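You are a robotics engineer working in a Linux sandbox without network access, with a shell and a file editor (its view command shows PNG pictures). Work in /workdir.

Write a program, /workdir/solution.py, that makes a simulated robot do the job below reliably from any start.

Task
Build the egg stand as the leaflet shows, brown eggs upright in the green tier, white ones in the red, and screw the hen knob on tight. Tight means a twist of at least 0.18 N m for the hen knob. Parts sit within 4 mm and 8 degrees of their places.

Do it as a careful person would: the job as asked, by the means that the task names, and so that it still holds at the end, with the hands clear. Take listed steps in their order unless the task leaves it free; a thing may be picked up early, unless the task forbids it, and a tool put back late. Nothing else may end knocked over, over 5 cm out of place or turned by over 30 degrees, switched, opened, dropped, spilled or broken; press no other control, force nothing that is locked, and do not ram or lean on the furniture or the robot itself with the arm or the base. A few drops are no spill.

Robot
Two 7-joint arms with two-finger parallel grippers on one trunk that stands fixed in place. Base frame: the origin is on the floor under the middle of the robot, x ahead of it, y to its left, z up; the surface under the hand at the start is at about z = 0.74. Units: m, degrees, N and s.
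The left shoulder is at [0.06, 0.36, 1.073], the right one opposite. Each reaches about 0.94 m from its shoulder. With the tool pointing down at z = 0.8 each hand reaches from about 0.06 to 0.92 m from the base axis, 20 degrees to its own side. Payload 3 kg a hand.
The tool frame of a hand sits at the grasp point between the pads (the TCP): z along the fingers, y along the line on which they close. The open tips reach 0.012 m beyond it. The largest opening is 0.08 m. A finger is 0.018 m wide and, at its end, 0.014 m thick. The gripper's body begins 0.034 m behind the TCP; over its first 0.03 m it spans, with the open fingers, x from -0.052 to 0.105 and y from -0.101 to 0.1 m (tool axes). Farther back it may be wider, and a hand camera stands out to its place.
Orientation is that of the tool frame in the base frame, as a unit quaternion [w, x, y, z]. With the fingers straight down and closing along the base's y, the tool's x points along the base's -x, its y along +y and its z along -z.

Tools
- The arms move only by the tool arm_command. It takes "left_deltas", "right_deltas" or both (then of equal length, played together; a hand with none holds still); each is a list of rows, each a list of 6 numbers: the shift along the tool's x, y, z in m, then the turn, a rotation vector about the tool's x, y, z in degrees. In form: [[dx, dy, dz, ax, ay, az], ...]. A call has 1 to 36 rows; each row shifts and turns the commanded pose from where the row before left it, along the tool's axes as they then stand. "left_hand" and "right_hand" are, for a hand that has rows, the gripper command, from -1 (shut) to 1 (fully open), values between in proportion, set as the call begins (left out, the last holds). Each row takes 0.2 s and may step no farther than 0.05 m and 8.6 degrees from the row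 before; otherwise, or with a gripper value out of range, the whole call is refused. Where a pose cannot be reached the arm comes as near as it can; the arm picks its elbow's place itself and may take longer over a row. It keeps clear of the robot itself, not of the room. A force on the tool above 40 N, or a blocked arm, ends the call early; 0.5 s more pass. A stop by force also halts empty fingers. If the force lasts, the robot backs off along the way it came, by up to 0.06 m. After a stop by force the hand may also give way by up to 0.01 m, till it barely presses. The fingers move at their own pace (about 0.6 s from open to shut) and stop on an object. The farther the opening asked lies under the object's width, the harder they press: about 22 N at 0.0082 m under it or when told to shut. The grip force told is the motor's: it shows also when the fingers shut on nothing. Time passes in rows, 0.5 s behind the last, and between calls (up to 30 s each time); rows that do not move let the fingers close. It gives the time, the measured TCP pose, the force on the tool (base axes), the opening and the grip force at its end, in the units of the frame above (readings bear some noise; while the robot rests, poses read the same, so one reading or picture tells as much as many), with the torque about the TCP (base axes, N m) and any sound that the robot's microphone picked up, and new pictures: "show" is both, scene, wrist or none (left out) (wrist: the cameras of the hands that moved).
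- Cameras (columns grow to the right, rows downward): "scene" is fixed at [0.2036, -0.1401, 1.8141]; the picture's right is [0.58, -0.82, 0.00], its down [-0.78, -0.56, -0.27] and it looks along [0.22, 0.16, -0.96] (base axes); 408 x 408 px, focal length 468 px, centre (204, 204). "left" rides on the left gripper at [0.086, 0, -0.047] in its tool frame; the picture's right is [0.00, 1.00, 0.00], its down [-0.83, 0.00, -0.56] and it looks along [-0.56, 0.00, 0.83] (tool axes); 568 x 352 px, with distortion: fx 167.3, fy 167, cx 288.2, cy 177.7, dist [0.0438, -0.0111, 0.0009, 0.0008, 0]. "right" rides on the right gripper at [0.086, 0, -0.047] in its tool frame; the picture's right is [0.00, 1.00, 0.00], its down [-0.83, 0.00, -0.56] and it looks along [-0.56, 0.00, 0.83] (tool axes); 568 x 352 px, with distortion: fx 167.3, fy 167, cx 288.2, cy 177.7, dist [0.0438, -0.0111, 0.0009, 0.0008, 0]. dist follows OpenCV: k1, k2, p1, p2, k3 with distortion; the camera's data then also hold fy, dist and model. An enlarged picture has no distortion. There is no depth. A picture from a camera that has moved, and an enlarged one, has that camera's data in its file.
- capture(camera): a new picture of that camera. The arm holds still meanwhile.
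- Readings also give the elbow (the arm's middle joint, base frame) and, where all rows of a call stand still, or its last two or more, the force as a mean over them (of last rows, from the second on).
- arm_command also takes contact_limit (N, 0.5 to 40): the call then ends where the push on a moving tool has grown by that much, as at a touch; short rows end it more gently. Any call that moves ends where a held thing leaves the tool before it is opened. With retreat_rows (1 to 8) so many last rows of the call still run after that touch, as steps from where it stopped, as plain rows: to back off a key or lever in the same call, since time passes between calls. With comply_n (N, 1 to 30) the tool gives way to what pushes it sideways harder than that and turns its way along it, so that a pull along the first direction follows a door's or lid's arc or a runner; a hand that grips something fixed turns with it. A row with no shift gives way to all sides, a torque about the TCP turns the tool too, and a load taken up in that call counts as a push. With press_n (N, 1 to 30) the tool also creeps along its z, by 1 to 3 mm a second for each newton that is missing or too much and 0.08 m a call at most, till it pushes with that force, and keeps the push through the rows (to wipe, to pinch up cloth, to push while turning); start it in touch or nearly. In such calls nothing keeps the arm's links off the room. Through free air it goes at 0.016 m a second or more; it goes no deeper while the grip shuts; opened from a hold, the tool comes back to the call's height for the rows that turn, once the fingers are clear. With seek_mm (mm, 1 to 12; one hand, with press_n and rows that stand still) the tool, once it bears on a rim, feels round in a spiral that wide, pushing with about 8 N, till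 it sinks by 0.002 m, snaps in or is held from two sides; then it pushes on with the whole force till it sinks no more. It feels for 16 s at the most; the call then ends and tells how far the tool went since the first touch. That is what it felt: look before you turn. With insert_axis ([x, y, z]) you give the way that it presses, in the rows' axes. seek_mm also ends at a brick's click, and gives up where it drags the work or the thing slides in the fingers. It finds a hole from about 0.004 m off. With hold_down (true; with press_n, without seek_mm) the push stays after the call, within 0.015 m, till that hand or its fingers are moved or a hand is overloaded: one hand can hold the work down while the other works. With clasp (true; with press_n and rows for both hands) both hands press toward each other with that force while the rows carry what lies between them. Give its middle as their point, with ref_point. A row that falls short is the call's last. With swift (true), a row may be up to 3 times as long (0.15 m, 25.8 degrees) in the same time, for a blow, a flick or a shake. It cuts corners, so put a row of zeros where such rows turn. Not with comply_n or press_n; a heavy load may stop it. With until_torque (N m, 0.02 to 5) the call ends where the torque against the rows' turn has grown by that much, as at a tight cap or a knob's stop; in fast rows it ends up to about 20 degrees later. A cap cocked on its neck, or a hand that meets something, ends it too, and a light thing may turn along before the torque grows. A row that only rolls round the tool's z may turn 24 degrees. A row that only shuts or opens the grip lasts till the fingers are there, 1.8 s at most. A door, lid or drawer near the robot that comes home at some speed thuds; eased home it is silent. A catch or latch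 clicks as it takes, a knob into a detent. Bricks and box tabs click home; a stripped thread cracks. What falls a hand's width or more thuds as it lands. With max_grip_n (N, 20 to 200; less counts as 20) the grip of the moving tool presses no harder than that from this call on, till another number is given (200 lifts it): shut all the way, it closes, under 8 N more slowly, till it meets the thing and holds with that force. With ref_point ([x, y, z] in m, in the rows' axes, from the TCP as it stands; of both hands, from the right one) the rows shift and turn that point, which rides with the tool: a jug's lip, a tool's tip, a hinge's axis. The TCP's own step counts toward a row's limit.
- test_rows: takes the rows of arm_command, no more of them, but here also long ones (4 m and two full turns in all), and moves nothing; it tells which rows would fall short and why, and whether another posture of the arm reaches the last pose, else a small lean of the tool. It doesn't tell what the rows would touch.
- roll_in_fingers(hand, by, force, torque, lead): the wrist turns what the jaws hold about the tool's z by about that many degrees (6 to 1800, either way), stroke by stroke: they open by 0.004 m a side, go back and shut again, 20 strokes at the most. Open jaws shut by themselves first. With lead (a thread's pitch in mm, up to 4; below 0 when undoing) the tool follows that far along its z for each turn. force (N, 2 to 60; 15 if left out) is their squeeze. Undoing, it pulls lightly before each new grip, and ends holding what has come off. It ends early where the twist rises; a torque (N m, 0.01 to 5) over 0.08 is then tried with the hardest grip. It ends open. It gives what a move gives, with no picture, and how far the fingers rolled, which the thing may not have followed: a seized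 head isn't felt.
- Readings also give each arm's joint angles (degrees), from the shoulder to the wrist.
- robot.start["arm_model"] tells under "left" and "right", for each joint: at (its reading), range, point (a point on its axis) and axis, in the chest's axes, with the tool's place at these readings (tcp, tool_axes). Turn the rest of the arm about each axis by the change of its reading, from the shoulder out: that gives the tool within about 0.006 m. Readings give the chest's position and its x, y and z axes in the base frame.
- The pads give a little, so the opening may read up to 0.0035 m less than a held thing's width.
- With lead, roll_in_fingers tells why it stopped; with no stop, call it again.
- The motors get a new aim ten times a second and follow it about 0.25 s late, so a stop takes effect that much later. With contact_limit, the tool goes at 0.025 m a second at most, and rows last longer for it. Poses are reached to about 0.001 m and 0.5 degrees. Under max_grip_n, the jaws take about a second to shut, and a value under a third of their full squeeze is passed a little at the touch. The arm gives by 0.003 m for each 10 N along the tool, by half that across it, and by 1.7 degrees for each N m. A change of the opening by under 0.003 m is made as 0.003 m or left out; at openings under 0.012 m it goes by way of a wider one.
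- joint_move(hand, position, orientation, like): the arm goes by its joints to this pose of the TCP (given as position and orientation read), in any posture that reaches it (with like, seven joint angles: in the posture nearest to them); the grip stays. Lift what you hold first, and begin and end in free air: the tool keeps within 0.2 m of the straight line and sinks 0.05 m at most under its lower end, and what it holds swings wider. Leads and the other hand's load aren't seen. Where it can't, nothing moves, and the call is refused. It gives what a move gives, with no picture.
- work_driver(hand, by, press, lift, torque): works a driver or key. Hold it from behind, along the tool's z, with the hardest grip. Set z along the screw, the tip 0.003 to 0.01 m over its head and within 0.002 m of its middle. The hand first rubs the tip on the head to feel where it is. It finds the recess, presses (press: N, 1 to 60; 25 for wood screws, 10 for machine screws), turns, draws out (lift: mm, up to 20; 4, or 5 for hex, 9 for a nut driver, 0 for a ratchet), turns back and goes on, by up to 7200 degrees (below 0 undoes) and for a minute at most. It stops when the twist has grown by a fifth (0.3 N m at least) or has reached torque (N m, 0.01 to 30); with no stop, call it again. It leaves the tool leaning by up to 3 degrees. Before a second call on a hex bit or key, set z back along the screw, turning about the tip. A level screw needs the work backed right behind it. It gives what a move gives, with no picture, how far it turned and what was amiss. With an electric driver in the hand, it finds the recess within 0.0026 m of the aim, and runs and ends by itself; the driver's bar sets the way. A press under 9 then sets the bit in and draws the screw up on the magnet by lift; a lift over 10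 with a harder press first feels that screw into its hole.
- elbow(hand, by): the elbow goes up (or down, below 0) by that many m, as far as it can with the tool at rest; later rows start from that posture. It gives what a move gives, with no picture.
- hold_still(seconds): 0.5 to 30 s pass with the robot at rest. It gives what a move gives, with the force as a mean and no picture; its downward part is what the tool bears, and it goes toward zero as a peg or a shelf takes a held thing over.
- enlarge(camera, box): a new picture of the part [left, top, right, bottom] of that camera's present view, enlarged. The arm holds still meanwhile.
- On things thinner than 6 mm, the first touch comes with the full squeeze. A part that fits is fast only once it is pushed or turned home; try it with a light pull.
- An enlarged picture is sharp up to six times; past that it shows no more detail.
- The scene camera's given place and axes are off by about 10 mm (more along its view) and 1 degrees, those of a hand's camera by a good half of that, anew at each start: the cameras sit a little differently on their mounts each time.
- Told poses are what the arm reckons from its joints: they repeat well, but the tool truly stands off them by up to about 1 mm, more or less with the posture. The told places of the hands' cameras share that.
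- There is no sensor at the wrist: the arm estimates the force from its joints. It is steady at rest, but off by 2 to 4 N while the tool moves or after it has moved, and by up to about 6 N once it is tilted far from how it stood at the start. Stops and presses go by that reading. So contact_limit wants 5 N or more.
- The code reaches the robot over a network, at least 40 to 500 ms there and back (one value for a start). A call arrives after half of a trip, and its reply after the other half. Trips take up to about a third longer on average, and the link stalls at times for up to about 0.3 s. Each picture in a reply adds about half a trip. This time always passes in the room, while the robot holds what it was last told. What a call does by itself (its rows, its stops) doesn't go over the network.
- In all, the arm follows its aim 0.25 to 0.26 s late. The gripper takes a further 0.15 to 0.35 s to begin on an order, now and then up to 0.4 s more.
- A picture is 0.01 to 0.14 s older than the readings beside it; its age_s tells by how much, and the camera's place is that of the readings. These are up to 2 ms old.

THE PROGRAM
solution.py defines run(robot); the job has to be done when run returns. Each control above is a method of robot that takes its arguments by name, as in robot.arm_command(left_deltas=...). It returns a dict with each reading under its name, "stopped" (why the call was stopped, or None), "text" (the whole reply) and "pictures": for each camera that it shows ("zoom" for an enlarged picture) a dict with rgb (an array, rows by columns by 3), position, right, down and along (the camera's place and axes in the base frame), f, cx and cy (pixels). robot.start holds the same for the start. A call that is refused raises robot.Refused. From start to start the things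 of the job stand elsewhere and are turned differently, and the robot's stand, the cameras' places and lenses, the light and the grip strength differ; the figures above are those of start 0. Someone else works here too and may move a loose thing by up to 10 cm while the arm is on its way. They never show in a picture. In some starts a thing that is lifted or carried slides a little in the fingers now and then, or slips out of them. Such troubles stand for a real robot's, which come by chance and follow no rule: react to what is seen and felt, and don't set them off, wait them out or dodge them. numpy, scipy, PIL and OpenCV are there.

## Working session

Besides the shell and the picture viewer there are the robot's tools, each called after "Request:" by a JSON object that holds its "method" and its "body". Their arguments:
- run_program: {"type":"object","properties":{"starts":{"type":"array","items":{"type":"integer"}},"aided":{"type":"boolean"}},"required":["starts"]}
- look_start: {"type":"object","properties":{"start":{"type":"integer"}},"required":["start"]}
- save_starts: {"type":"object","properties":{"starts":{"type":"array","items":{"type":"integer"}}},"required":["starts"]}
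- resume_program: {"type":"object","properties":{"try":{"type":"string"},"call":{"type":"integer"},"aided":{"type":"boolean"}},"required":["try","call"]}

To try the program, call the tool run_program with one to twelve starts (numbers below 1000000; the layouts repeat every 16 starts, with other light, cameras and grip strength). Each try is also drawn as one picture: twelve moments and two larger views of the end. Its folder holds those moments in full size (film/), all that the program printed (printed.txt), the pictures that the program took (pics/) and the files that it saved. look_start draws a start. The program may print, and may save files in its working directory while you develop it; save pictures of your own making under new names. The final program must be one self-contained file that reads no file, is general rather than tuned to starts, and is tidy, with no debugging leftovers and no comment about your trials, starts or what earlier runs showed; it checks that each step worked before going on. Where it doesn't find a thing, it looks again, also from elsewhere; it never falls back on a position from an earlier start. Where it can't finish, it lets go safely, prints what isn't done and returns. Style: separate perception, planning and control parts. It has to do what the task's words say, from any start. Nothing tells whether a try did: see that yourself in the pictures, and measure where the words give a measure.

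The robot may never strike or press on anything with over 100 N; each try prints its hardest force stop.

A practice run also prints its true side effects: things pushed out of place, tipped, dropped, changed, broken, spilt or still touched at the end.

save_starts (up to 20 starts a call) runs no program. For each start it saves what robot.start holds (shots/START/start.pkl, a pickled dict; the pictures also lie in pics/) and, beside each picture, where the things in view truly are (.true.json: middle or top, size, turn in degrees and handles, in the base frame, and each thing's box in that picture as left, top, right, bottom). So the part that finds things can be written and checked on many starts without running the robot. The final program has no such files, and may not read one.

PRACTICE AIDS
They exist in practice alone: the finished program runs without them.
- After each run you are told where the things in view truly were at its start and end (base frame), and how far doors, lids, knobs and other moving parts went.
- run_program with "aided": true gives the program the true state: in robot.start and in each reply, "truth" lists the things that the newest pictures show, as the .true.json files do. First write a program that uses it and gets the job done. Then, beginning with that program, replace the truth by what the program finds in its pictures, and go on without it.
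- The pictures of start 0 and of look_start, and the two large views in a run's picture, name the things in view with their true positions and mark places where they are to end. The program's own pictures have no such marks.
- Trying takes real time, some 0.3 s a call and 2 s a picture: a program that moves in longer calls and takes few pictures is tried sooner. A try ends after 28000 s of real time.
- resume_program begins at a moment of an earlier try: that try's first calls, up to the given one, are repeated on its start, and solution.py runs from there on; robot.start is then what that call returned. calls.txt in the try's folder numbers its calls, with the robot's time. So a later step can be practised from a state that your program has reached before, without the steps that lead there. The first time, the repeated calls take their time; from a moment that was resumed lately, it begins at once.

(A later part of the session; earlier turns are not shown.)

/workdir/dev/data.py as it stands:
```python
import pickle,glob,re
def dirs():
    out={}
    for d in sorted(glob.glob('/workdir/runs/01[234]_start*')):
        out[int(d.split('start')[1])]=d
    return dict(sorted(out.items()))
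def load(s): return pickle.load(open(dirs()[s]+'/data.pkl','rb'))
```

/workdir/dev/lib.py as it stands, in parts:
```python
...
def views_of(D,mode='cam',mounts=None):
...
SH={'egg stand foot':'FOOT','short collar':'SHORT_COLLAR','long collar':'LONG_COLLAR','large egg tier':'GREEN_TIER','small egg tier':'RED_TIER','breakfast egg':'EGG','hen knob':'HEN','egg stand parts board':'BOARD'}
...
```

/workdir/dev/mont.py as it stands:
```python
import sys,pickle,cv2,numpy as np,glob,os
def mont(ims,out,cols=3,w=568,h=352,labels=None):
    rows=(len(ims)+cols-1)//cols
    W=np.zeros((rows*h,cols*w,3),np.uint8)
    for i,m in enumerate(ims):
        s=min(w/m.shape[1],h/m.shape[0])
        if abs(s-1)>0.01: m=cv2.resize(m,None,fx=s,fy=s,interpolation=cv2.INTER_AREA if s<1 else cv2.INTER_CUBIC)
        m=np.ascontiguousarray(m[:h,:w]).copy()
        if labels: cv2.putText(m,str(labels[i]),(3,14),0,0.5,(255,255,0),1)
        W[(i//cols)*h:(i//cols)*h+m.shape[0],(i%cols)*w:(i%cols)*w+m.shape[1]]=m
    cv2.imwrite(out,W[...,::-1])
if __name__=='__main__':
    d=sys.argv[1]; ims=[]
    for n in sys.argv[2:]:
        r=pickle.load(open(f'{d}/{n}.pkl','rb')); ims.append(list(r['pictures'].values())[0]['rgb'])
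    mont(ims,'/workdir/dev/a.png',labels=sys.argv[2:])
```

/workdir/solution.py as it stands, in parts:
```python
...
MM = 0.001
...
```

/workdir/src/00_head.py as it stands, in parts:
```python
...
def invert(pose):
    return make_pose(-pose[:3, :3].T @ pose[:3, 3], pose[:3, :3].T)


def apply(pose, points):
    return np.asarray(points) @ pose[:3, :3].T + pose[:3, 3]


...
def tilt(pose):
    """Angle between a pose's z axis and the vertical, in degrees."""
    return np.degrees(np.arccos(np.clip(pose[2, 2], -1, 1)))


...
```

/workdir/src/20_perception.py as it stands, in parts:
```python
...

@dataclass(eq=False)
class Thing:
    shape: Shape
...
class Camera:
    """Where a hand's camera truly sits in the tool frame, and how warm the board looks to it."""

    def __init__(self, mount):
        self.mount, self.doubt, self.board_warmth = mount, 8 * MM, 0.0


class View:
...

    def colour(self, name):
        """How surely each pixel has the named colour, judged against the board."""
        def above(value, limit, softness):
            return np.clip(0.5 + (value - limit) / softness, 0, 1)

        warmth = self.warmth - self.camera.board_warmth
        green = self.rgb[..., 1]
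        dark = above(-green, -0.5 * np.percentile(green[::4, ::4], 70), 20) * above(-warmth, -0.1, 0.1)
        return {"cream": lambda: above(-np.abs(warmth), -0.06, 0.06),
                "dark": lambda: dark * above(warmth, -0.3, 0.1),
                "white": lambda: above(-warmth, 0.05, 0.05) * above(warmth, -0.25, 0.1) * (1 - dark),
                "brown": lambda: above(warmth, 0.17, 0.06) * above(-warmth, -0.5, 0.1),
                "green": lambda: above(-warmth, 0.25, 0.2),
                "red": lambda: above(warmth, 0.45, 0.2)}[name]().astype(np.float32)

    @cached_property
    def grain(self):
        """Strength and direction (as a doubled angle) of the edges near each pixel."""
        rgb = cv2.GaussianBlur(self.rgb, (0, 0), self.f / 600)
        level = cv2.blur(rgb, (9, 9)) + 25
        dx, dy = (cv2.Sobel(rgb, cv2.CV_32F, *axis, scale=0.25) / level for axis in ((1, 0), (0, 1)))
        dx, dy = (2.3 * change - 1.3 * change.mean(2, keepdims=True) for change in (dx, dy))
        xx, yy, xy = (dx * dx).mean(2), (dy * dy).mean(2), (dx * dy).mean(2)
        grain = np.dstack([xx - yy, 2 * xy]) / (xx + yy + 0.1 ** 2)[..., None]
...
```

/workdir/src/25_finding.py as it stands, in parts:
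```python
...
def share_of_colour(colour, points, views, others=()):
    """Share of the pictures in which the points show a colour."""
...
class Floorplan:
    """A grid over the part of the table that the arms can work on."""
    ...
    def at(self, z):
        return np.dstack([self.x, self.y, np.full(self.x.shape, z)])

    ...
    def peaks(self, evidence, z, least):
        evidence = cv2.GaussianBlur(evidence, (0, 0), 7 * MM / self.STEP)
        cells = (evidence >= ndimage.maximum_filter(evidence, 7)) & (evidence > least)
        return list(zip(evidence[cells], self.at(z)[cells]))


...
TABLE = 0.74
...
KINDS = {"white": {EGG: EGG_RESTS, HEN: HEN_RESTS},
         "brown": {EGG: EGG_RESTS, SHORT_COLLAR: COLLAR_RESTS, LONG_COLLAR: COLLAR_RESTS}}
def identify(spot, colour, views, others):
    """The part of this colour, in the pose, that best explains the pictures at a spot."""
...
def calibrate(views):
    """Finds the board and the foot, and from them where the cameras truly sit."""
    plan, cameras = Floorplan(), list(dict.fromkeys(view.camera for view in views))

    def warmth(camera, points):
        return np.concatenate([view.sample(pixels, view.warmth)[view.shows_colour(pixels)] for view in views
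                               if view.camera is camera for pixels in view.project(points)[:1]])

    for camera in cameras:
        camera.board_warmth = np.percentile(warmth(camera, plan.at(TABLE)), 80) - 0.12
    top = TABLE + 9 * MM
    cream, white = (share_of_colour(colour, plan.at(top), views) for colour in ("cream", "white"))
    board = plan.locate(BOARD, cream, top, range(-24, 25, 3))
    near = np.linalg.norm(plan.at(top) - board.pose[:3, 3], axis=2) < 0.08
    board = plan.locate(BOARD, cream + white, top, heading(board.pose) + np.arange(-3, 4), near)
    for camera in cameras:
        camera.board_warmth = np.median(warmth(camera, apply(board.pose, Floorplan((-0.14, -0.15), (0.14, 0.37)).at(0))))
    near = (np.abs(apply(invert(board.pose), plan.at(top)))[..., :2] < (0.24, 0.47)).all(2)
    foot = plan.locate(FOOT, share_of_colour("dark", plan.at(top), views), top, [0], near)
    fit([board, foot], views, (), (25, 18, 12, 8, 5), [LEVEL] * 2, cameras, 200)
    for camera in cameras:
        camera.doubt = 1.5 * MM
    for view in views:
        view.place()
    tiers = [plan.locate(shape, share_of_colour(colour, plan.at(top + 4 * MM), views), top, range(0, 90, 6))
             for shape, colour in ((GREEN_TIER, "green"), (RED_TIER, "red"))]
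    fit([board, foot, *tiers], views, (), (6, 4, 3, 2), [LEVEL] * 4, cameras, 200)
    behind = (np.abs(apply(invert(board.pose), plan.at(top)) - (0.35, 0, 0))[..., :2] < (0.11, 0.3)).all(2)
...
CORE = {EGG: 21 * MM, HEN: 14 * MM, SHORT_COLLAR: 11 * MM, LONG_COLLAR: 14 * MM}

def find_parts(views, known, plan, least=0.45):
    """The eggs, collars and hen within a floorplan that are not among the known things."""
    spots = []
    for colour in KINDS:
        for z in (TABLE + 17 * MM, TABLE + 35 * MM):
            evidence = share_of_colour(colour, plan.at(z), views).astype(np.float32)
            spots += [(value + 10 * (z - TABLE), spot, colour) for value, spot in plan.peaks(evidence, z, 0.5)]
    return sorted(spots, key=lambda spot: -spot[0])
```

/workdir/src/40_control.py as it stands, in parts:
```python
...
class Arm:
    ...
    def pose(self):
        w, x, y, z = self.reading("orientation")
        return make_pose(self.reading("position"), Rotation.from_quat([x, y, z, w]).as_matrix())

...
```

View /workdir/dev/a.png

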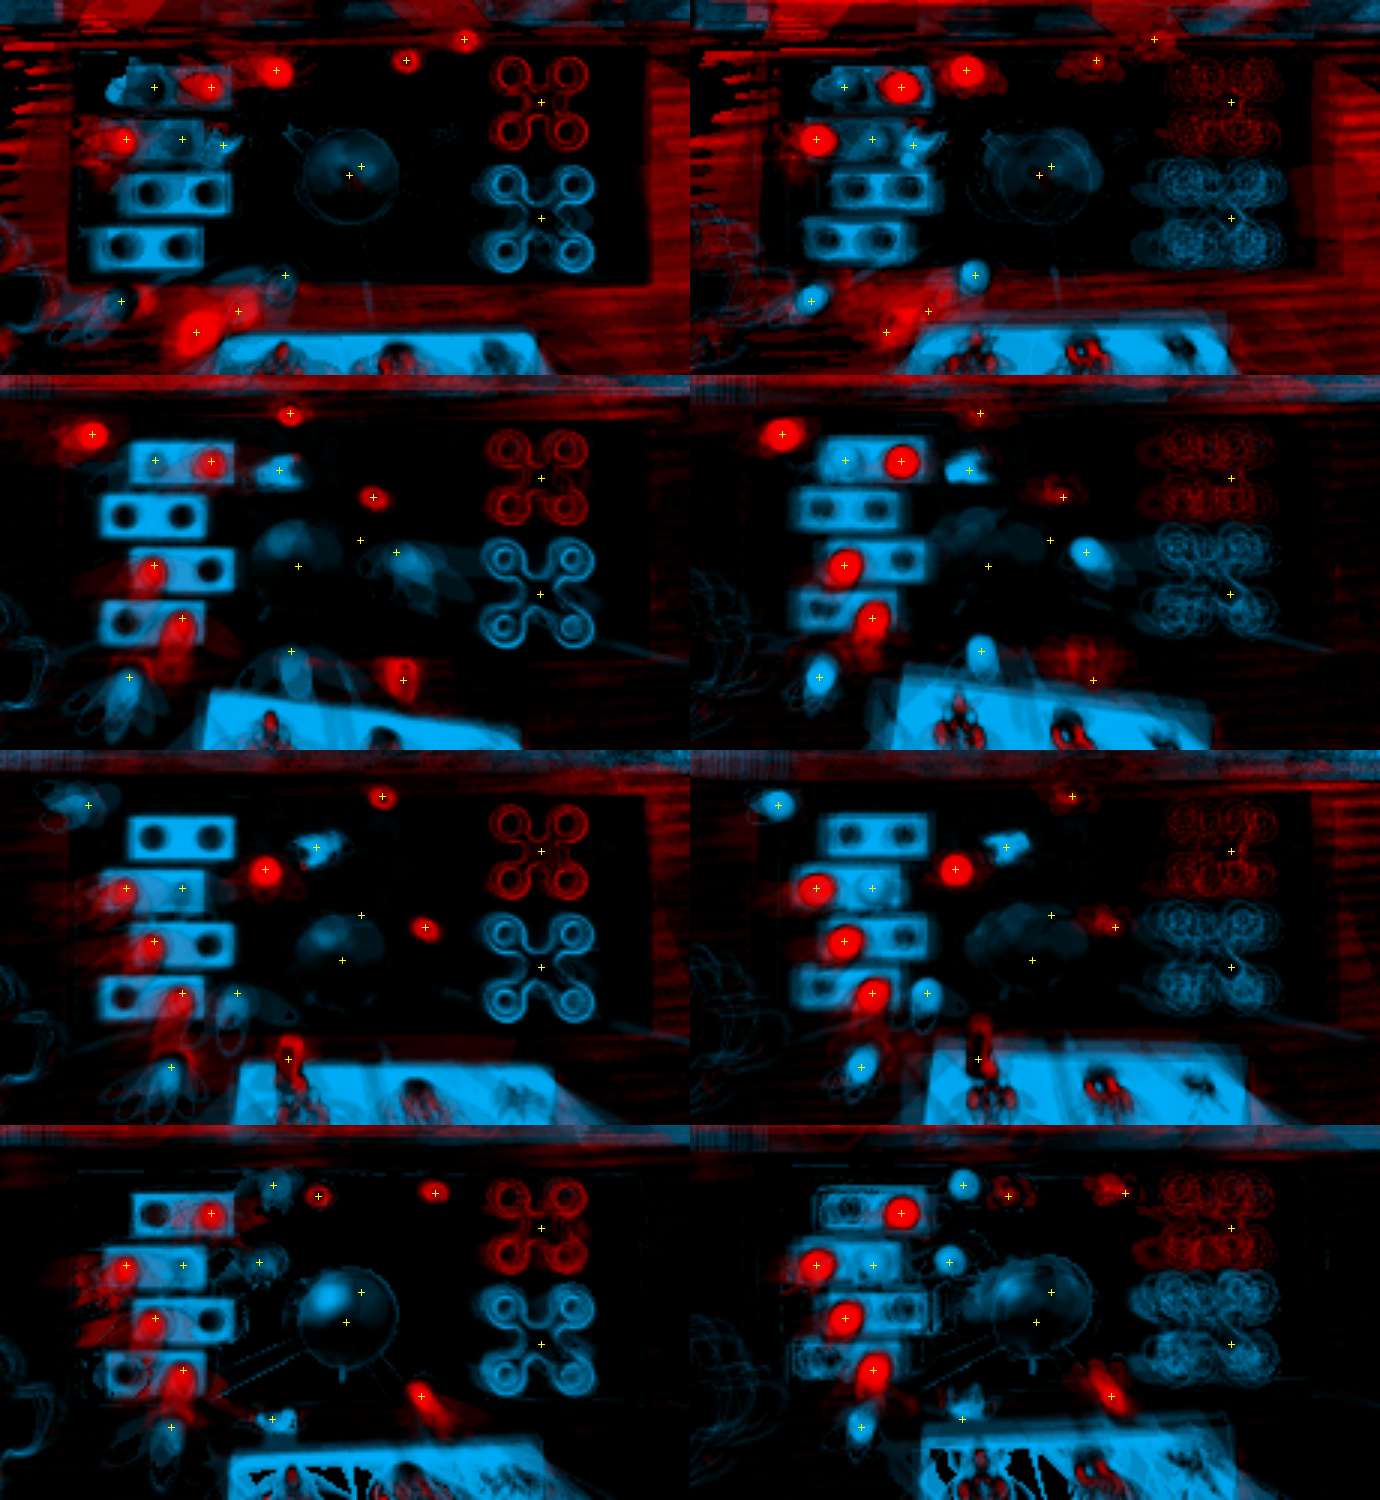

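```bash
cd /workdir; python3 - <<'E'
s=open('src/20_perception.py').read()
s=s.replace('''and how warm the board looks to it."""''','''and how warm board and table look to it."""''')
s=s.replace('''        self.mount, self.doubt, self.board_warmth = mount, 8 * MM, 0.0
''','''        self.mount, self.doubt = mount, 8 * MM
        self.board_warmth = self.table_warmth = None
''')
a=s.index('    def colour(self, name):'); b=s.index('    @cached_property')
s=s[:a]+'''    def colour(self, name):
        """How surely each pixel has the named colour. Warmth counts 0 on the board and 1 on the table."""
        def above(value, limit, softness):
            return np.clip(0.5 + (value - limit) / softness, 0, 1)

        camera, light = self.camera, self.rgb[..., 1]
        warmth = (self.warmth - camera.board_warmth) / (camera.table_warmth - camera.board_warmth)
        low, high, softness = COLOURS[name]
        value = above(warmth, low, softness) * above(-warmth, -high, softness)
        dark = above(-light, -0.5 * np.percentile(light[::4, ::4], 70), 20)
        return (value * {"dark": dark, "white": 1 - dark}.get(name, 1)).astype(np.float32)

'''+s[b:]
s=s.replace('''@dataclass(eq=False)
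class Thing:''','''COLOURS = {"green": (-99, -2, 1.5), "dark": (-2.5, 0.8, 0.8), "white": (-2, -0.4, 0.4), "cream": (-0.5, 0.5, 0.5),
           "brown": (1.45, 4.2, 0.5), "red": (3.8, 99, 1.5)}


@dataclass(eq=False)
class Thing:''')
open('src/20_perception.py','w').write(s)
s=open('src/25_finding.py').read()
s=s.replace('''        camera.board_warmth = np.percentile(warmth(camera, plan.at(TABLE)), 80) - 0.12
''','''        camera.table_warmth = np.percentile(warmth(camera, plan.at(TABLE)), 80)
        camera.board_warmth = camera.table_warmth - 0.12
''')
s=s.replace('''(0.14, 0.37)).at(0))))
''','''(0.14, 0.37)).at(0))))
        beside = np.concatenate([Floorplan((-0.14, y), (0.2, y + 0.06)).at(-9 * MM) for y in (-0.47, 0.41)])
        camera.table_warmth = max(np.median(warmth(camera, apply(board.pose, beside))), camera.board_warmth + 0.08)
''')
s=s[:s.index('def find_parts')]+'''def find_spots(views, known, plan):
    """Places that have a part's colour in most pictures, the surest first."""
    spots = []
    for colour in KINDS:
        for z in TABLE + np.array([17, 35, 53]) * MM:
            evidence = share_of_colour(colour, plan.at(z), views).astype(np.float32)
            spots += [(value + 10 * (z - TABLE), spot, colour) for value, spot in plan.peaks(evidence, z, 0.5)]
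    return sorted(spots, key=lambda spot: -spot[0])
'''
open('src/25_finding.py','w').write(s)
E
cd dev; cat > t10.py <<'E'
from lib import *
for s in map(int,sys.argv[1:]):
    D=load(s); cams,V=views_of(D,'tool'); W=V[:10]
    board,foot,tiers,leaf=calibrate(W); print(s,[(round(c.board_warmth,2),round(c.table_warmth-c.board_warmth,2)) for c in cams.values()])
    c=board.pose[:3,3]; plan=Floorplan(c[:2]-(.21,.48),c[:2]+(.28,.44))
    known=[board,foot,*tiers,leaf]; TT=[t for t in D['truth'] if t['name'] in('breakfast egg','hen knob','short collar','long collar')]
    got=[]
    for val,spot,col in find_spots(W,known,plan):
        if apply(invert(leaf.pose),spot)[0]>-0.085 and abs(apply(invert(leaf.pose),spot)[1])<.21: continue
        if any(np.linalg.norm((spot-t.middle)[:2])<CORE[t.shape]+0.003 for t in got): continue
        t0=time.time(); F=identify(spot,col,W,known+got); b=F[0]
        n=min(TT,key=lambda t:np.linalg.norm(t['centre']-b.middle)); d=np.linalg.norm(n['centre']-b.middle)
        nm=lambda sh:[k for k,v in SH.items() if globals()[v] is sh][0][:9]
        alt=[f for f in F if f.shape is not b.shape][0]
        print(f"  {val:.2f} {col} z{spot[2]:.3f} {nm(b.shape)} {b.score:.2f} tilt{tilt(b.pose):.0f} (alt {nm(alt.shape)} {alt.score:.2f})",f"= {n['name'][:9]} {n['tilt']} d{d*1000:.1f}" if d<0.02 else 'FALSE',f'{time.time()-t0:.1f}s')
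        if b.score>0.55: got.append(b)
    print(len(got))
E
OMP_NUM_THREADS=1 python3 t10.py 20 23
```

```text
20 [(np.float32(0.18), np.float32(0.13)), (np.float32(0.06), np.float32(0.2))]
  1.40 white z0.793 breakfast 0.69 tilt6 (alt hen knob 0.32) = breakfast 0 d1.2 1.3s
  1.36 brown z0.793 breakfast 0.82 tilt1 (alt long coll 0.31) = breakfast 0 d0.3 0.7s
  1.35 brown z0.793 breakfast 0.86 tilt2 (alt long coll 0.45) = breakfast 0 d0.5 0.6s
  1.34 brown z0.793 breakfast 0.80 tilt0 (alt long coll 0.39) = breakfast 0 d0.3 0.7s
  1.27 white z0.793 breakfast 0.49 tilt3 (alt hen knob 0.29) = breakfast 0 d2.5 1.1s
  1.25 white z0.793 breakfast 0.65 tilt6 (alt hen knob 0.36) = breakfast 0 d2.7 1.1s
  1.24 white z0.775 breakfast 0.37 tilt88 (alt hen knob 0.30) FALSE 1.1s
  1.22 white z0.775 breakfast 0.39 tilt94 (alt hen knob 0.36) FALSE 1.1s
  1.20 white z0.793 breakfast 0.47 tilt41 (alt hen knob 0.38) = breakfast 0 d6.5 1.1s
  1.16 white z0.793 hen knob 0.68 tilt87 (alt breakfast 0.42) = hen knob 89 d1.4 1.1s
  1.14 white z0.775 hen knob 0.32 tilt93 (alt breakfast 0.24) FALSE 1.1s
  1.13 brown z0.793 short col 0.34 tilt41 (alt long coll 0.31) FALSE 0.4s
  1.12 white z0.775 hen knob 0.31 tilt93 (alt breakfast 0.27) FALSE 1.1s
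  1.12 white z0.775 hen knob 0.37 tilt97 (alt breakfast 0.28) FALSE 1.1s
  1.11 white z0.775 breakfast 0.33 tilt85 (alt hen knob 0.32) FALSE 1.1s
  1.11 white z0.793 breakfast 0.41 tilt86 (alt hen knob 0.36) FALSE 1.1s
  1.11 white z0.793 breakfast 0.43 tilt82 (alt hen knob 0.36) FALSE 1.1s
  1.10 brown z0.793 short col 0.35 tilt59 (alt long coll 0.30) FALSE 0.4s
  1.07 white z0.757 breakfast 0.42 tilt89 (alt hen knob 0.36) FALSE 1.0s
  1.07 white z0.757 breakfast 0.51 tilt47 (alt hen knob 0.45) FALSE 1.1s
  1.06 brown z0.793 long coll 0.35 tilt1 (alt breakfast 0.34) FALSE 0.4s
  1.06 white z0.793 breakfast 0.31 tilt94 (alt hen knob 0.29) FALSE 1.0s
  1.05 brown z0.793 short col 0.37 tilt62 (alt long coll 0.36) FALSE 0.3s
  1.04 white z0.757 breakfast 0.37 tilt91 (alt hen knob 0.31) FALSE 1.0s
  1.03 white z0.757 breakfast 0.39 tilt94 (alt hen knob 0.35) FALSE 1.1s
  1.01 white z0.757 breakfast 0.38 tilt86 (alt hen knob 0.29) FALSE 1.0s
  1.01 brown z0.775 breakfast 0.52 tilt92 (alt long coll 0.37) = breakfast 86 d11.1 0.6s
  1.00 brown z0.757 breakfast 0.57 tilt89 (alt long coll 0.41) = breakfast 86 d1.7 0.5s
  0.95 white z0.775 breakfast 0.52 tilt83 (alt hen knob 0.37) FALSE 1.1s
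  0.93 white z0.775 breakfast 0.44 tilt87 (alt hen knob 0.33) FALSE 1.1s
  0.93 white z0.775 breakfast 0.52 tilt97 (alt hen knob 0.33) FALSE 1.1s
  0.91 white z0.775 breakfast 0.37 tilt40 (alt hen knob 0.33) FALSE 1.1s
  0.88 white z0.775 breakfast 0.50 tilt15 (alt hen knob 0.24) = breakfast 0 d1.8 1.1s
  0.79 white z0.757 breakfast 0.25 tilt97 (alt hen knob 0.23) FALSE 1.1s
  0.76 brown z0.757 short col 0.64 tilt27 (alt long coll 0.39) = short col 27 d1.5 0.5s
  0.72 brown z0.757 long coll 0.62 tilt93 (alt short col 0.46) = long coll 90 d1.1 0.6s
  0.70 white z0.757 breakfast 0.34 tilt85 (alt hen knob 0.33) FALSE 1.1s
  0.69 white z0.757 hen knob 0.41 tilt97 (alt breakfast 0.35) FALSE 1.0s
  0.69 white z0.757 breakfast 0.36 tilt43 (alt hen knob 0.31) FALSE 1.0s
  0.67 white z0.757 breakfast 0.46 tilt92 (alt hen knob 0.30) FALSE 1.1s
9
23 [(np.float32(0.16), np.float32(0.12)), (np.float32(0.18), np.float32(0.11))]
  1.48 white z0.793 breakfast 0.46 tilt50 (alt hen knob 0.30) FALSE 1.2s
  1.48 white z0.793 breakfast 0.61 tilt2 (alt hen knob 0.38) = breakfast 0 d1.2 1.1s
  1.44 brown z0.793 breakfast 0.87 tilt2 (alt long coll 0.43) = breakfast 0 d1.2 0.6s
  1.44 brown z0.793 breakfast 0.83 tilt5 (alt long coll 0.45) = breakfast 0 d1.2 0.5s
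  1.43 white z0.793 breakfast 0.78 tilt1 (alt hen knob 0.37) = breakfast 0 d1.3 1.1s
  1.42 brown z0.793 breakfast 0.81 tilt4 (alt long coll 0.43) = breakfast 0 d1.0 0.6s
  1.39 white z0.793 breakfast 0.61 tilt3 (alt hen knob 0.36) = breakfast 0 d1.9 1.1s
  1.36 brown z0.793 breakfast 0.84 tilt1 (alt short col 0.42) = breakfast 0 d0.8 0.6s
  1.34 white z0.793 breakfast 0.34 tilt87 (alt hen knob 0.32) FALSE 1.1s
  1.31 white z0.775 breakfast 0.45 tilt91 (alt hen knob 0.30) FALSE 1.1s
  1.28 white z0.775 breakfast 0.35 tilt85 (alt hen knob 0.33) FALSE 1.1s
  1.25 white z0.775 hen knob 0.36 tilt86 (alt breakfast 0.32) FALSE 1.1s
  1.25 white z0.793 breakfast 0.34 tilt84 (alt hen knob 0.33) FALSE 1.1s
  1.25 white z0.793 breakfast 0.65 tilt5 (alt hen knob 0.37) = breakfast 0 d1.9 1.1s
  1.24 white z0.793 hen knob 0.34 tilt95 (alt breakfast 0.33) FALSE 1.1s
  1.23 white z0.775 breakfast 0.41 tilt83 (alt hen knob 0.35) FALSE 1.1s
  1.22 white z0.775 hen knob 0.66 tilt88 (alt breakfast 0.42) = hen knob 89 d1.4 1.1s
  1.22 white z0.793 breakfast 0.36 tilt94 (alt hen knob 0.31) FALSE 1.1s
  1.21 white z0.793 hen knob 0.42 tilt90 (alt breakfast 0.38) FALSE 1.1s
  1.21 white z0.775 breakfast 0.35 tilt47 (alt hen knob 0.34) FALSE 1.1s
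  1.20 white z0.775 breakfast 0.37 tilt89 (alt hen knob 0.31) FALSE 1.1s
  1.14 white z0.793 breakfast 0.41 tilt85 (alt hen knob 0.36) FALSE 1.1s
  1.13 white z0.757 hen knob 0.39 tilt95 (alt breakfast 0.37) FALSE 1.1s
  1.13 white z0.757 breakfast 0.48 tilt92 (alt hen knob 0.31) FALSE 1.1s
  1.11 white z0.757 hen knob 0.39 tilt86 (alt breakfast 0.32) FALSE 1.1s
  1.10 white z0.757 breakfast 0.45 tilt48 (alt hen knob 0.43) FALSE 1.0s
  1.06 white z0.775 breakfast 0.50 tilt94 (alt hen knob 0.37) FALSE 1.1s
  1.04 white z0.775 breakfast 0.47 tilt88 (alt hen knob 0.38) FALSE 1.1s
  1.04 white z0.757 hen knob 0.48 tilt86 (alt breakfast 0.42) FALSE 1.1s
  1.03 white z0.757 breakfast 0.38 tilt98 (alt hen knob 0.35) FALSE 1.1s
  0.99 white z0.775 breakfast 0.56 tilt90 (alt hen knob 0.34) FALSE 1.1s
  0.98 white z0.775 breakfast 0.36 tilt44 (alt hen knob 0.33) FALSE 1.1s
  0.94 white z0.757 breakfast 0.55 tilt94 (alt hen knob 0.38) FALSE 1.1s
  0.93 white z0.757 breakfast 0.47 tilt85 (alt hen knob 0.39) FALSE 1.1s
  0.93 white z0.757 hen knob 0.33 tilt88 (alt breakfast 0.32) FALSE 1.1s
  0.92 white z0.757 breakfast 0.53 tilt88 (alt hen knob 0.37) FALSE 1.1s
  0.92 white z0.775 breakfast 0.50 tilt46 (alt hen knob 0.40) = breakfast 0 d14.3 1.1s
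  0.92 white z0.757 breakfast 0.47 tilt90 (alt hen knob 0.38) FALSE 1.1s
  0.91 white z0.757 breakfast 0.50 tilt90 (alt hen knob 0.34) FALSE 1.1s
  0.90 white z0.775 breakfast 0.57 tilt85 (alt hen knob 0.39) FALSE 1.1s
  0.85 brown z0.757 short col 0.57 tilt3 (alt long coll 0.47) = short col 0 d3.8 0.6s
  0.82 white z0.757 breakfast 0.56 tilt94 (alt hen knob 0.44) FALSE 1.1s
  0.77 brown z0.757 long coll 0.62 tilt61 (alt short col 0.55) = long coll 59 d0.9 0.6s
  0.77 brown z0.757 short col 0.69 tilt1 (alt long coll 0.46) = short col 0 d1.8 0.6s
  0.73 white z0.757 breakfast 0.37 tilt103 (alt hen knob 0.32) FALSE 0.8s
  0.69 white z0.757 breakfast 0.45 tilt42 (alt hen knob 0.35) = breakfast 0 d3.6 1.1s
  0.68 white z0.757 hen knob 0.46 tilt96 (alt breakfast 0.36) FALSE 1.0s
15
```

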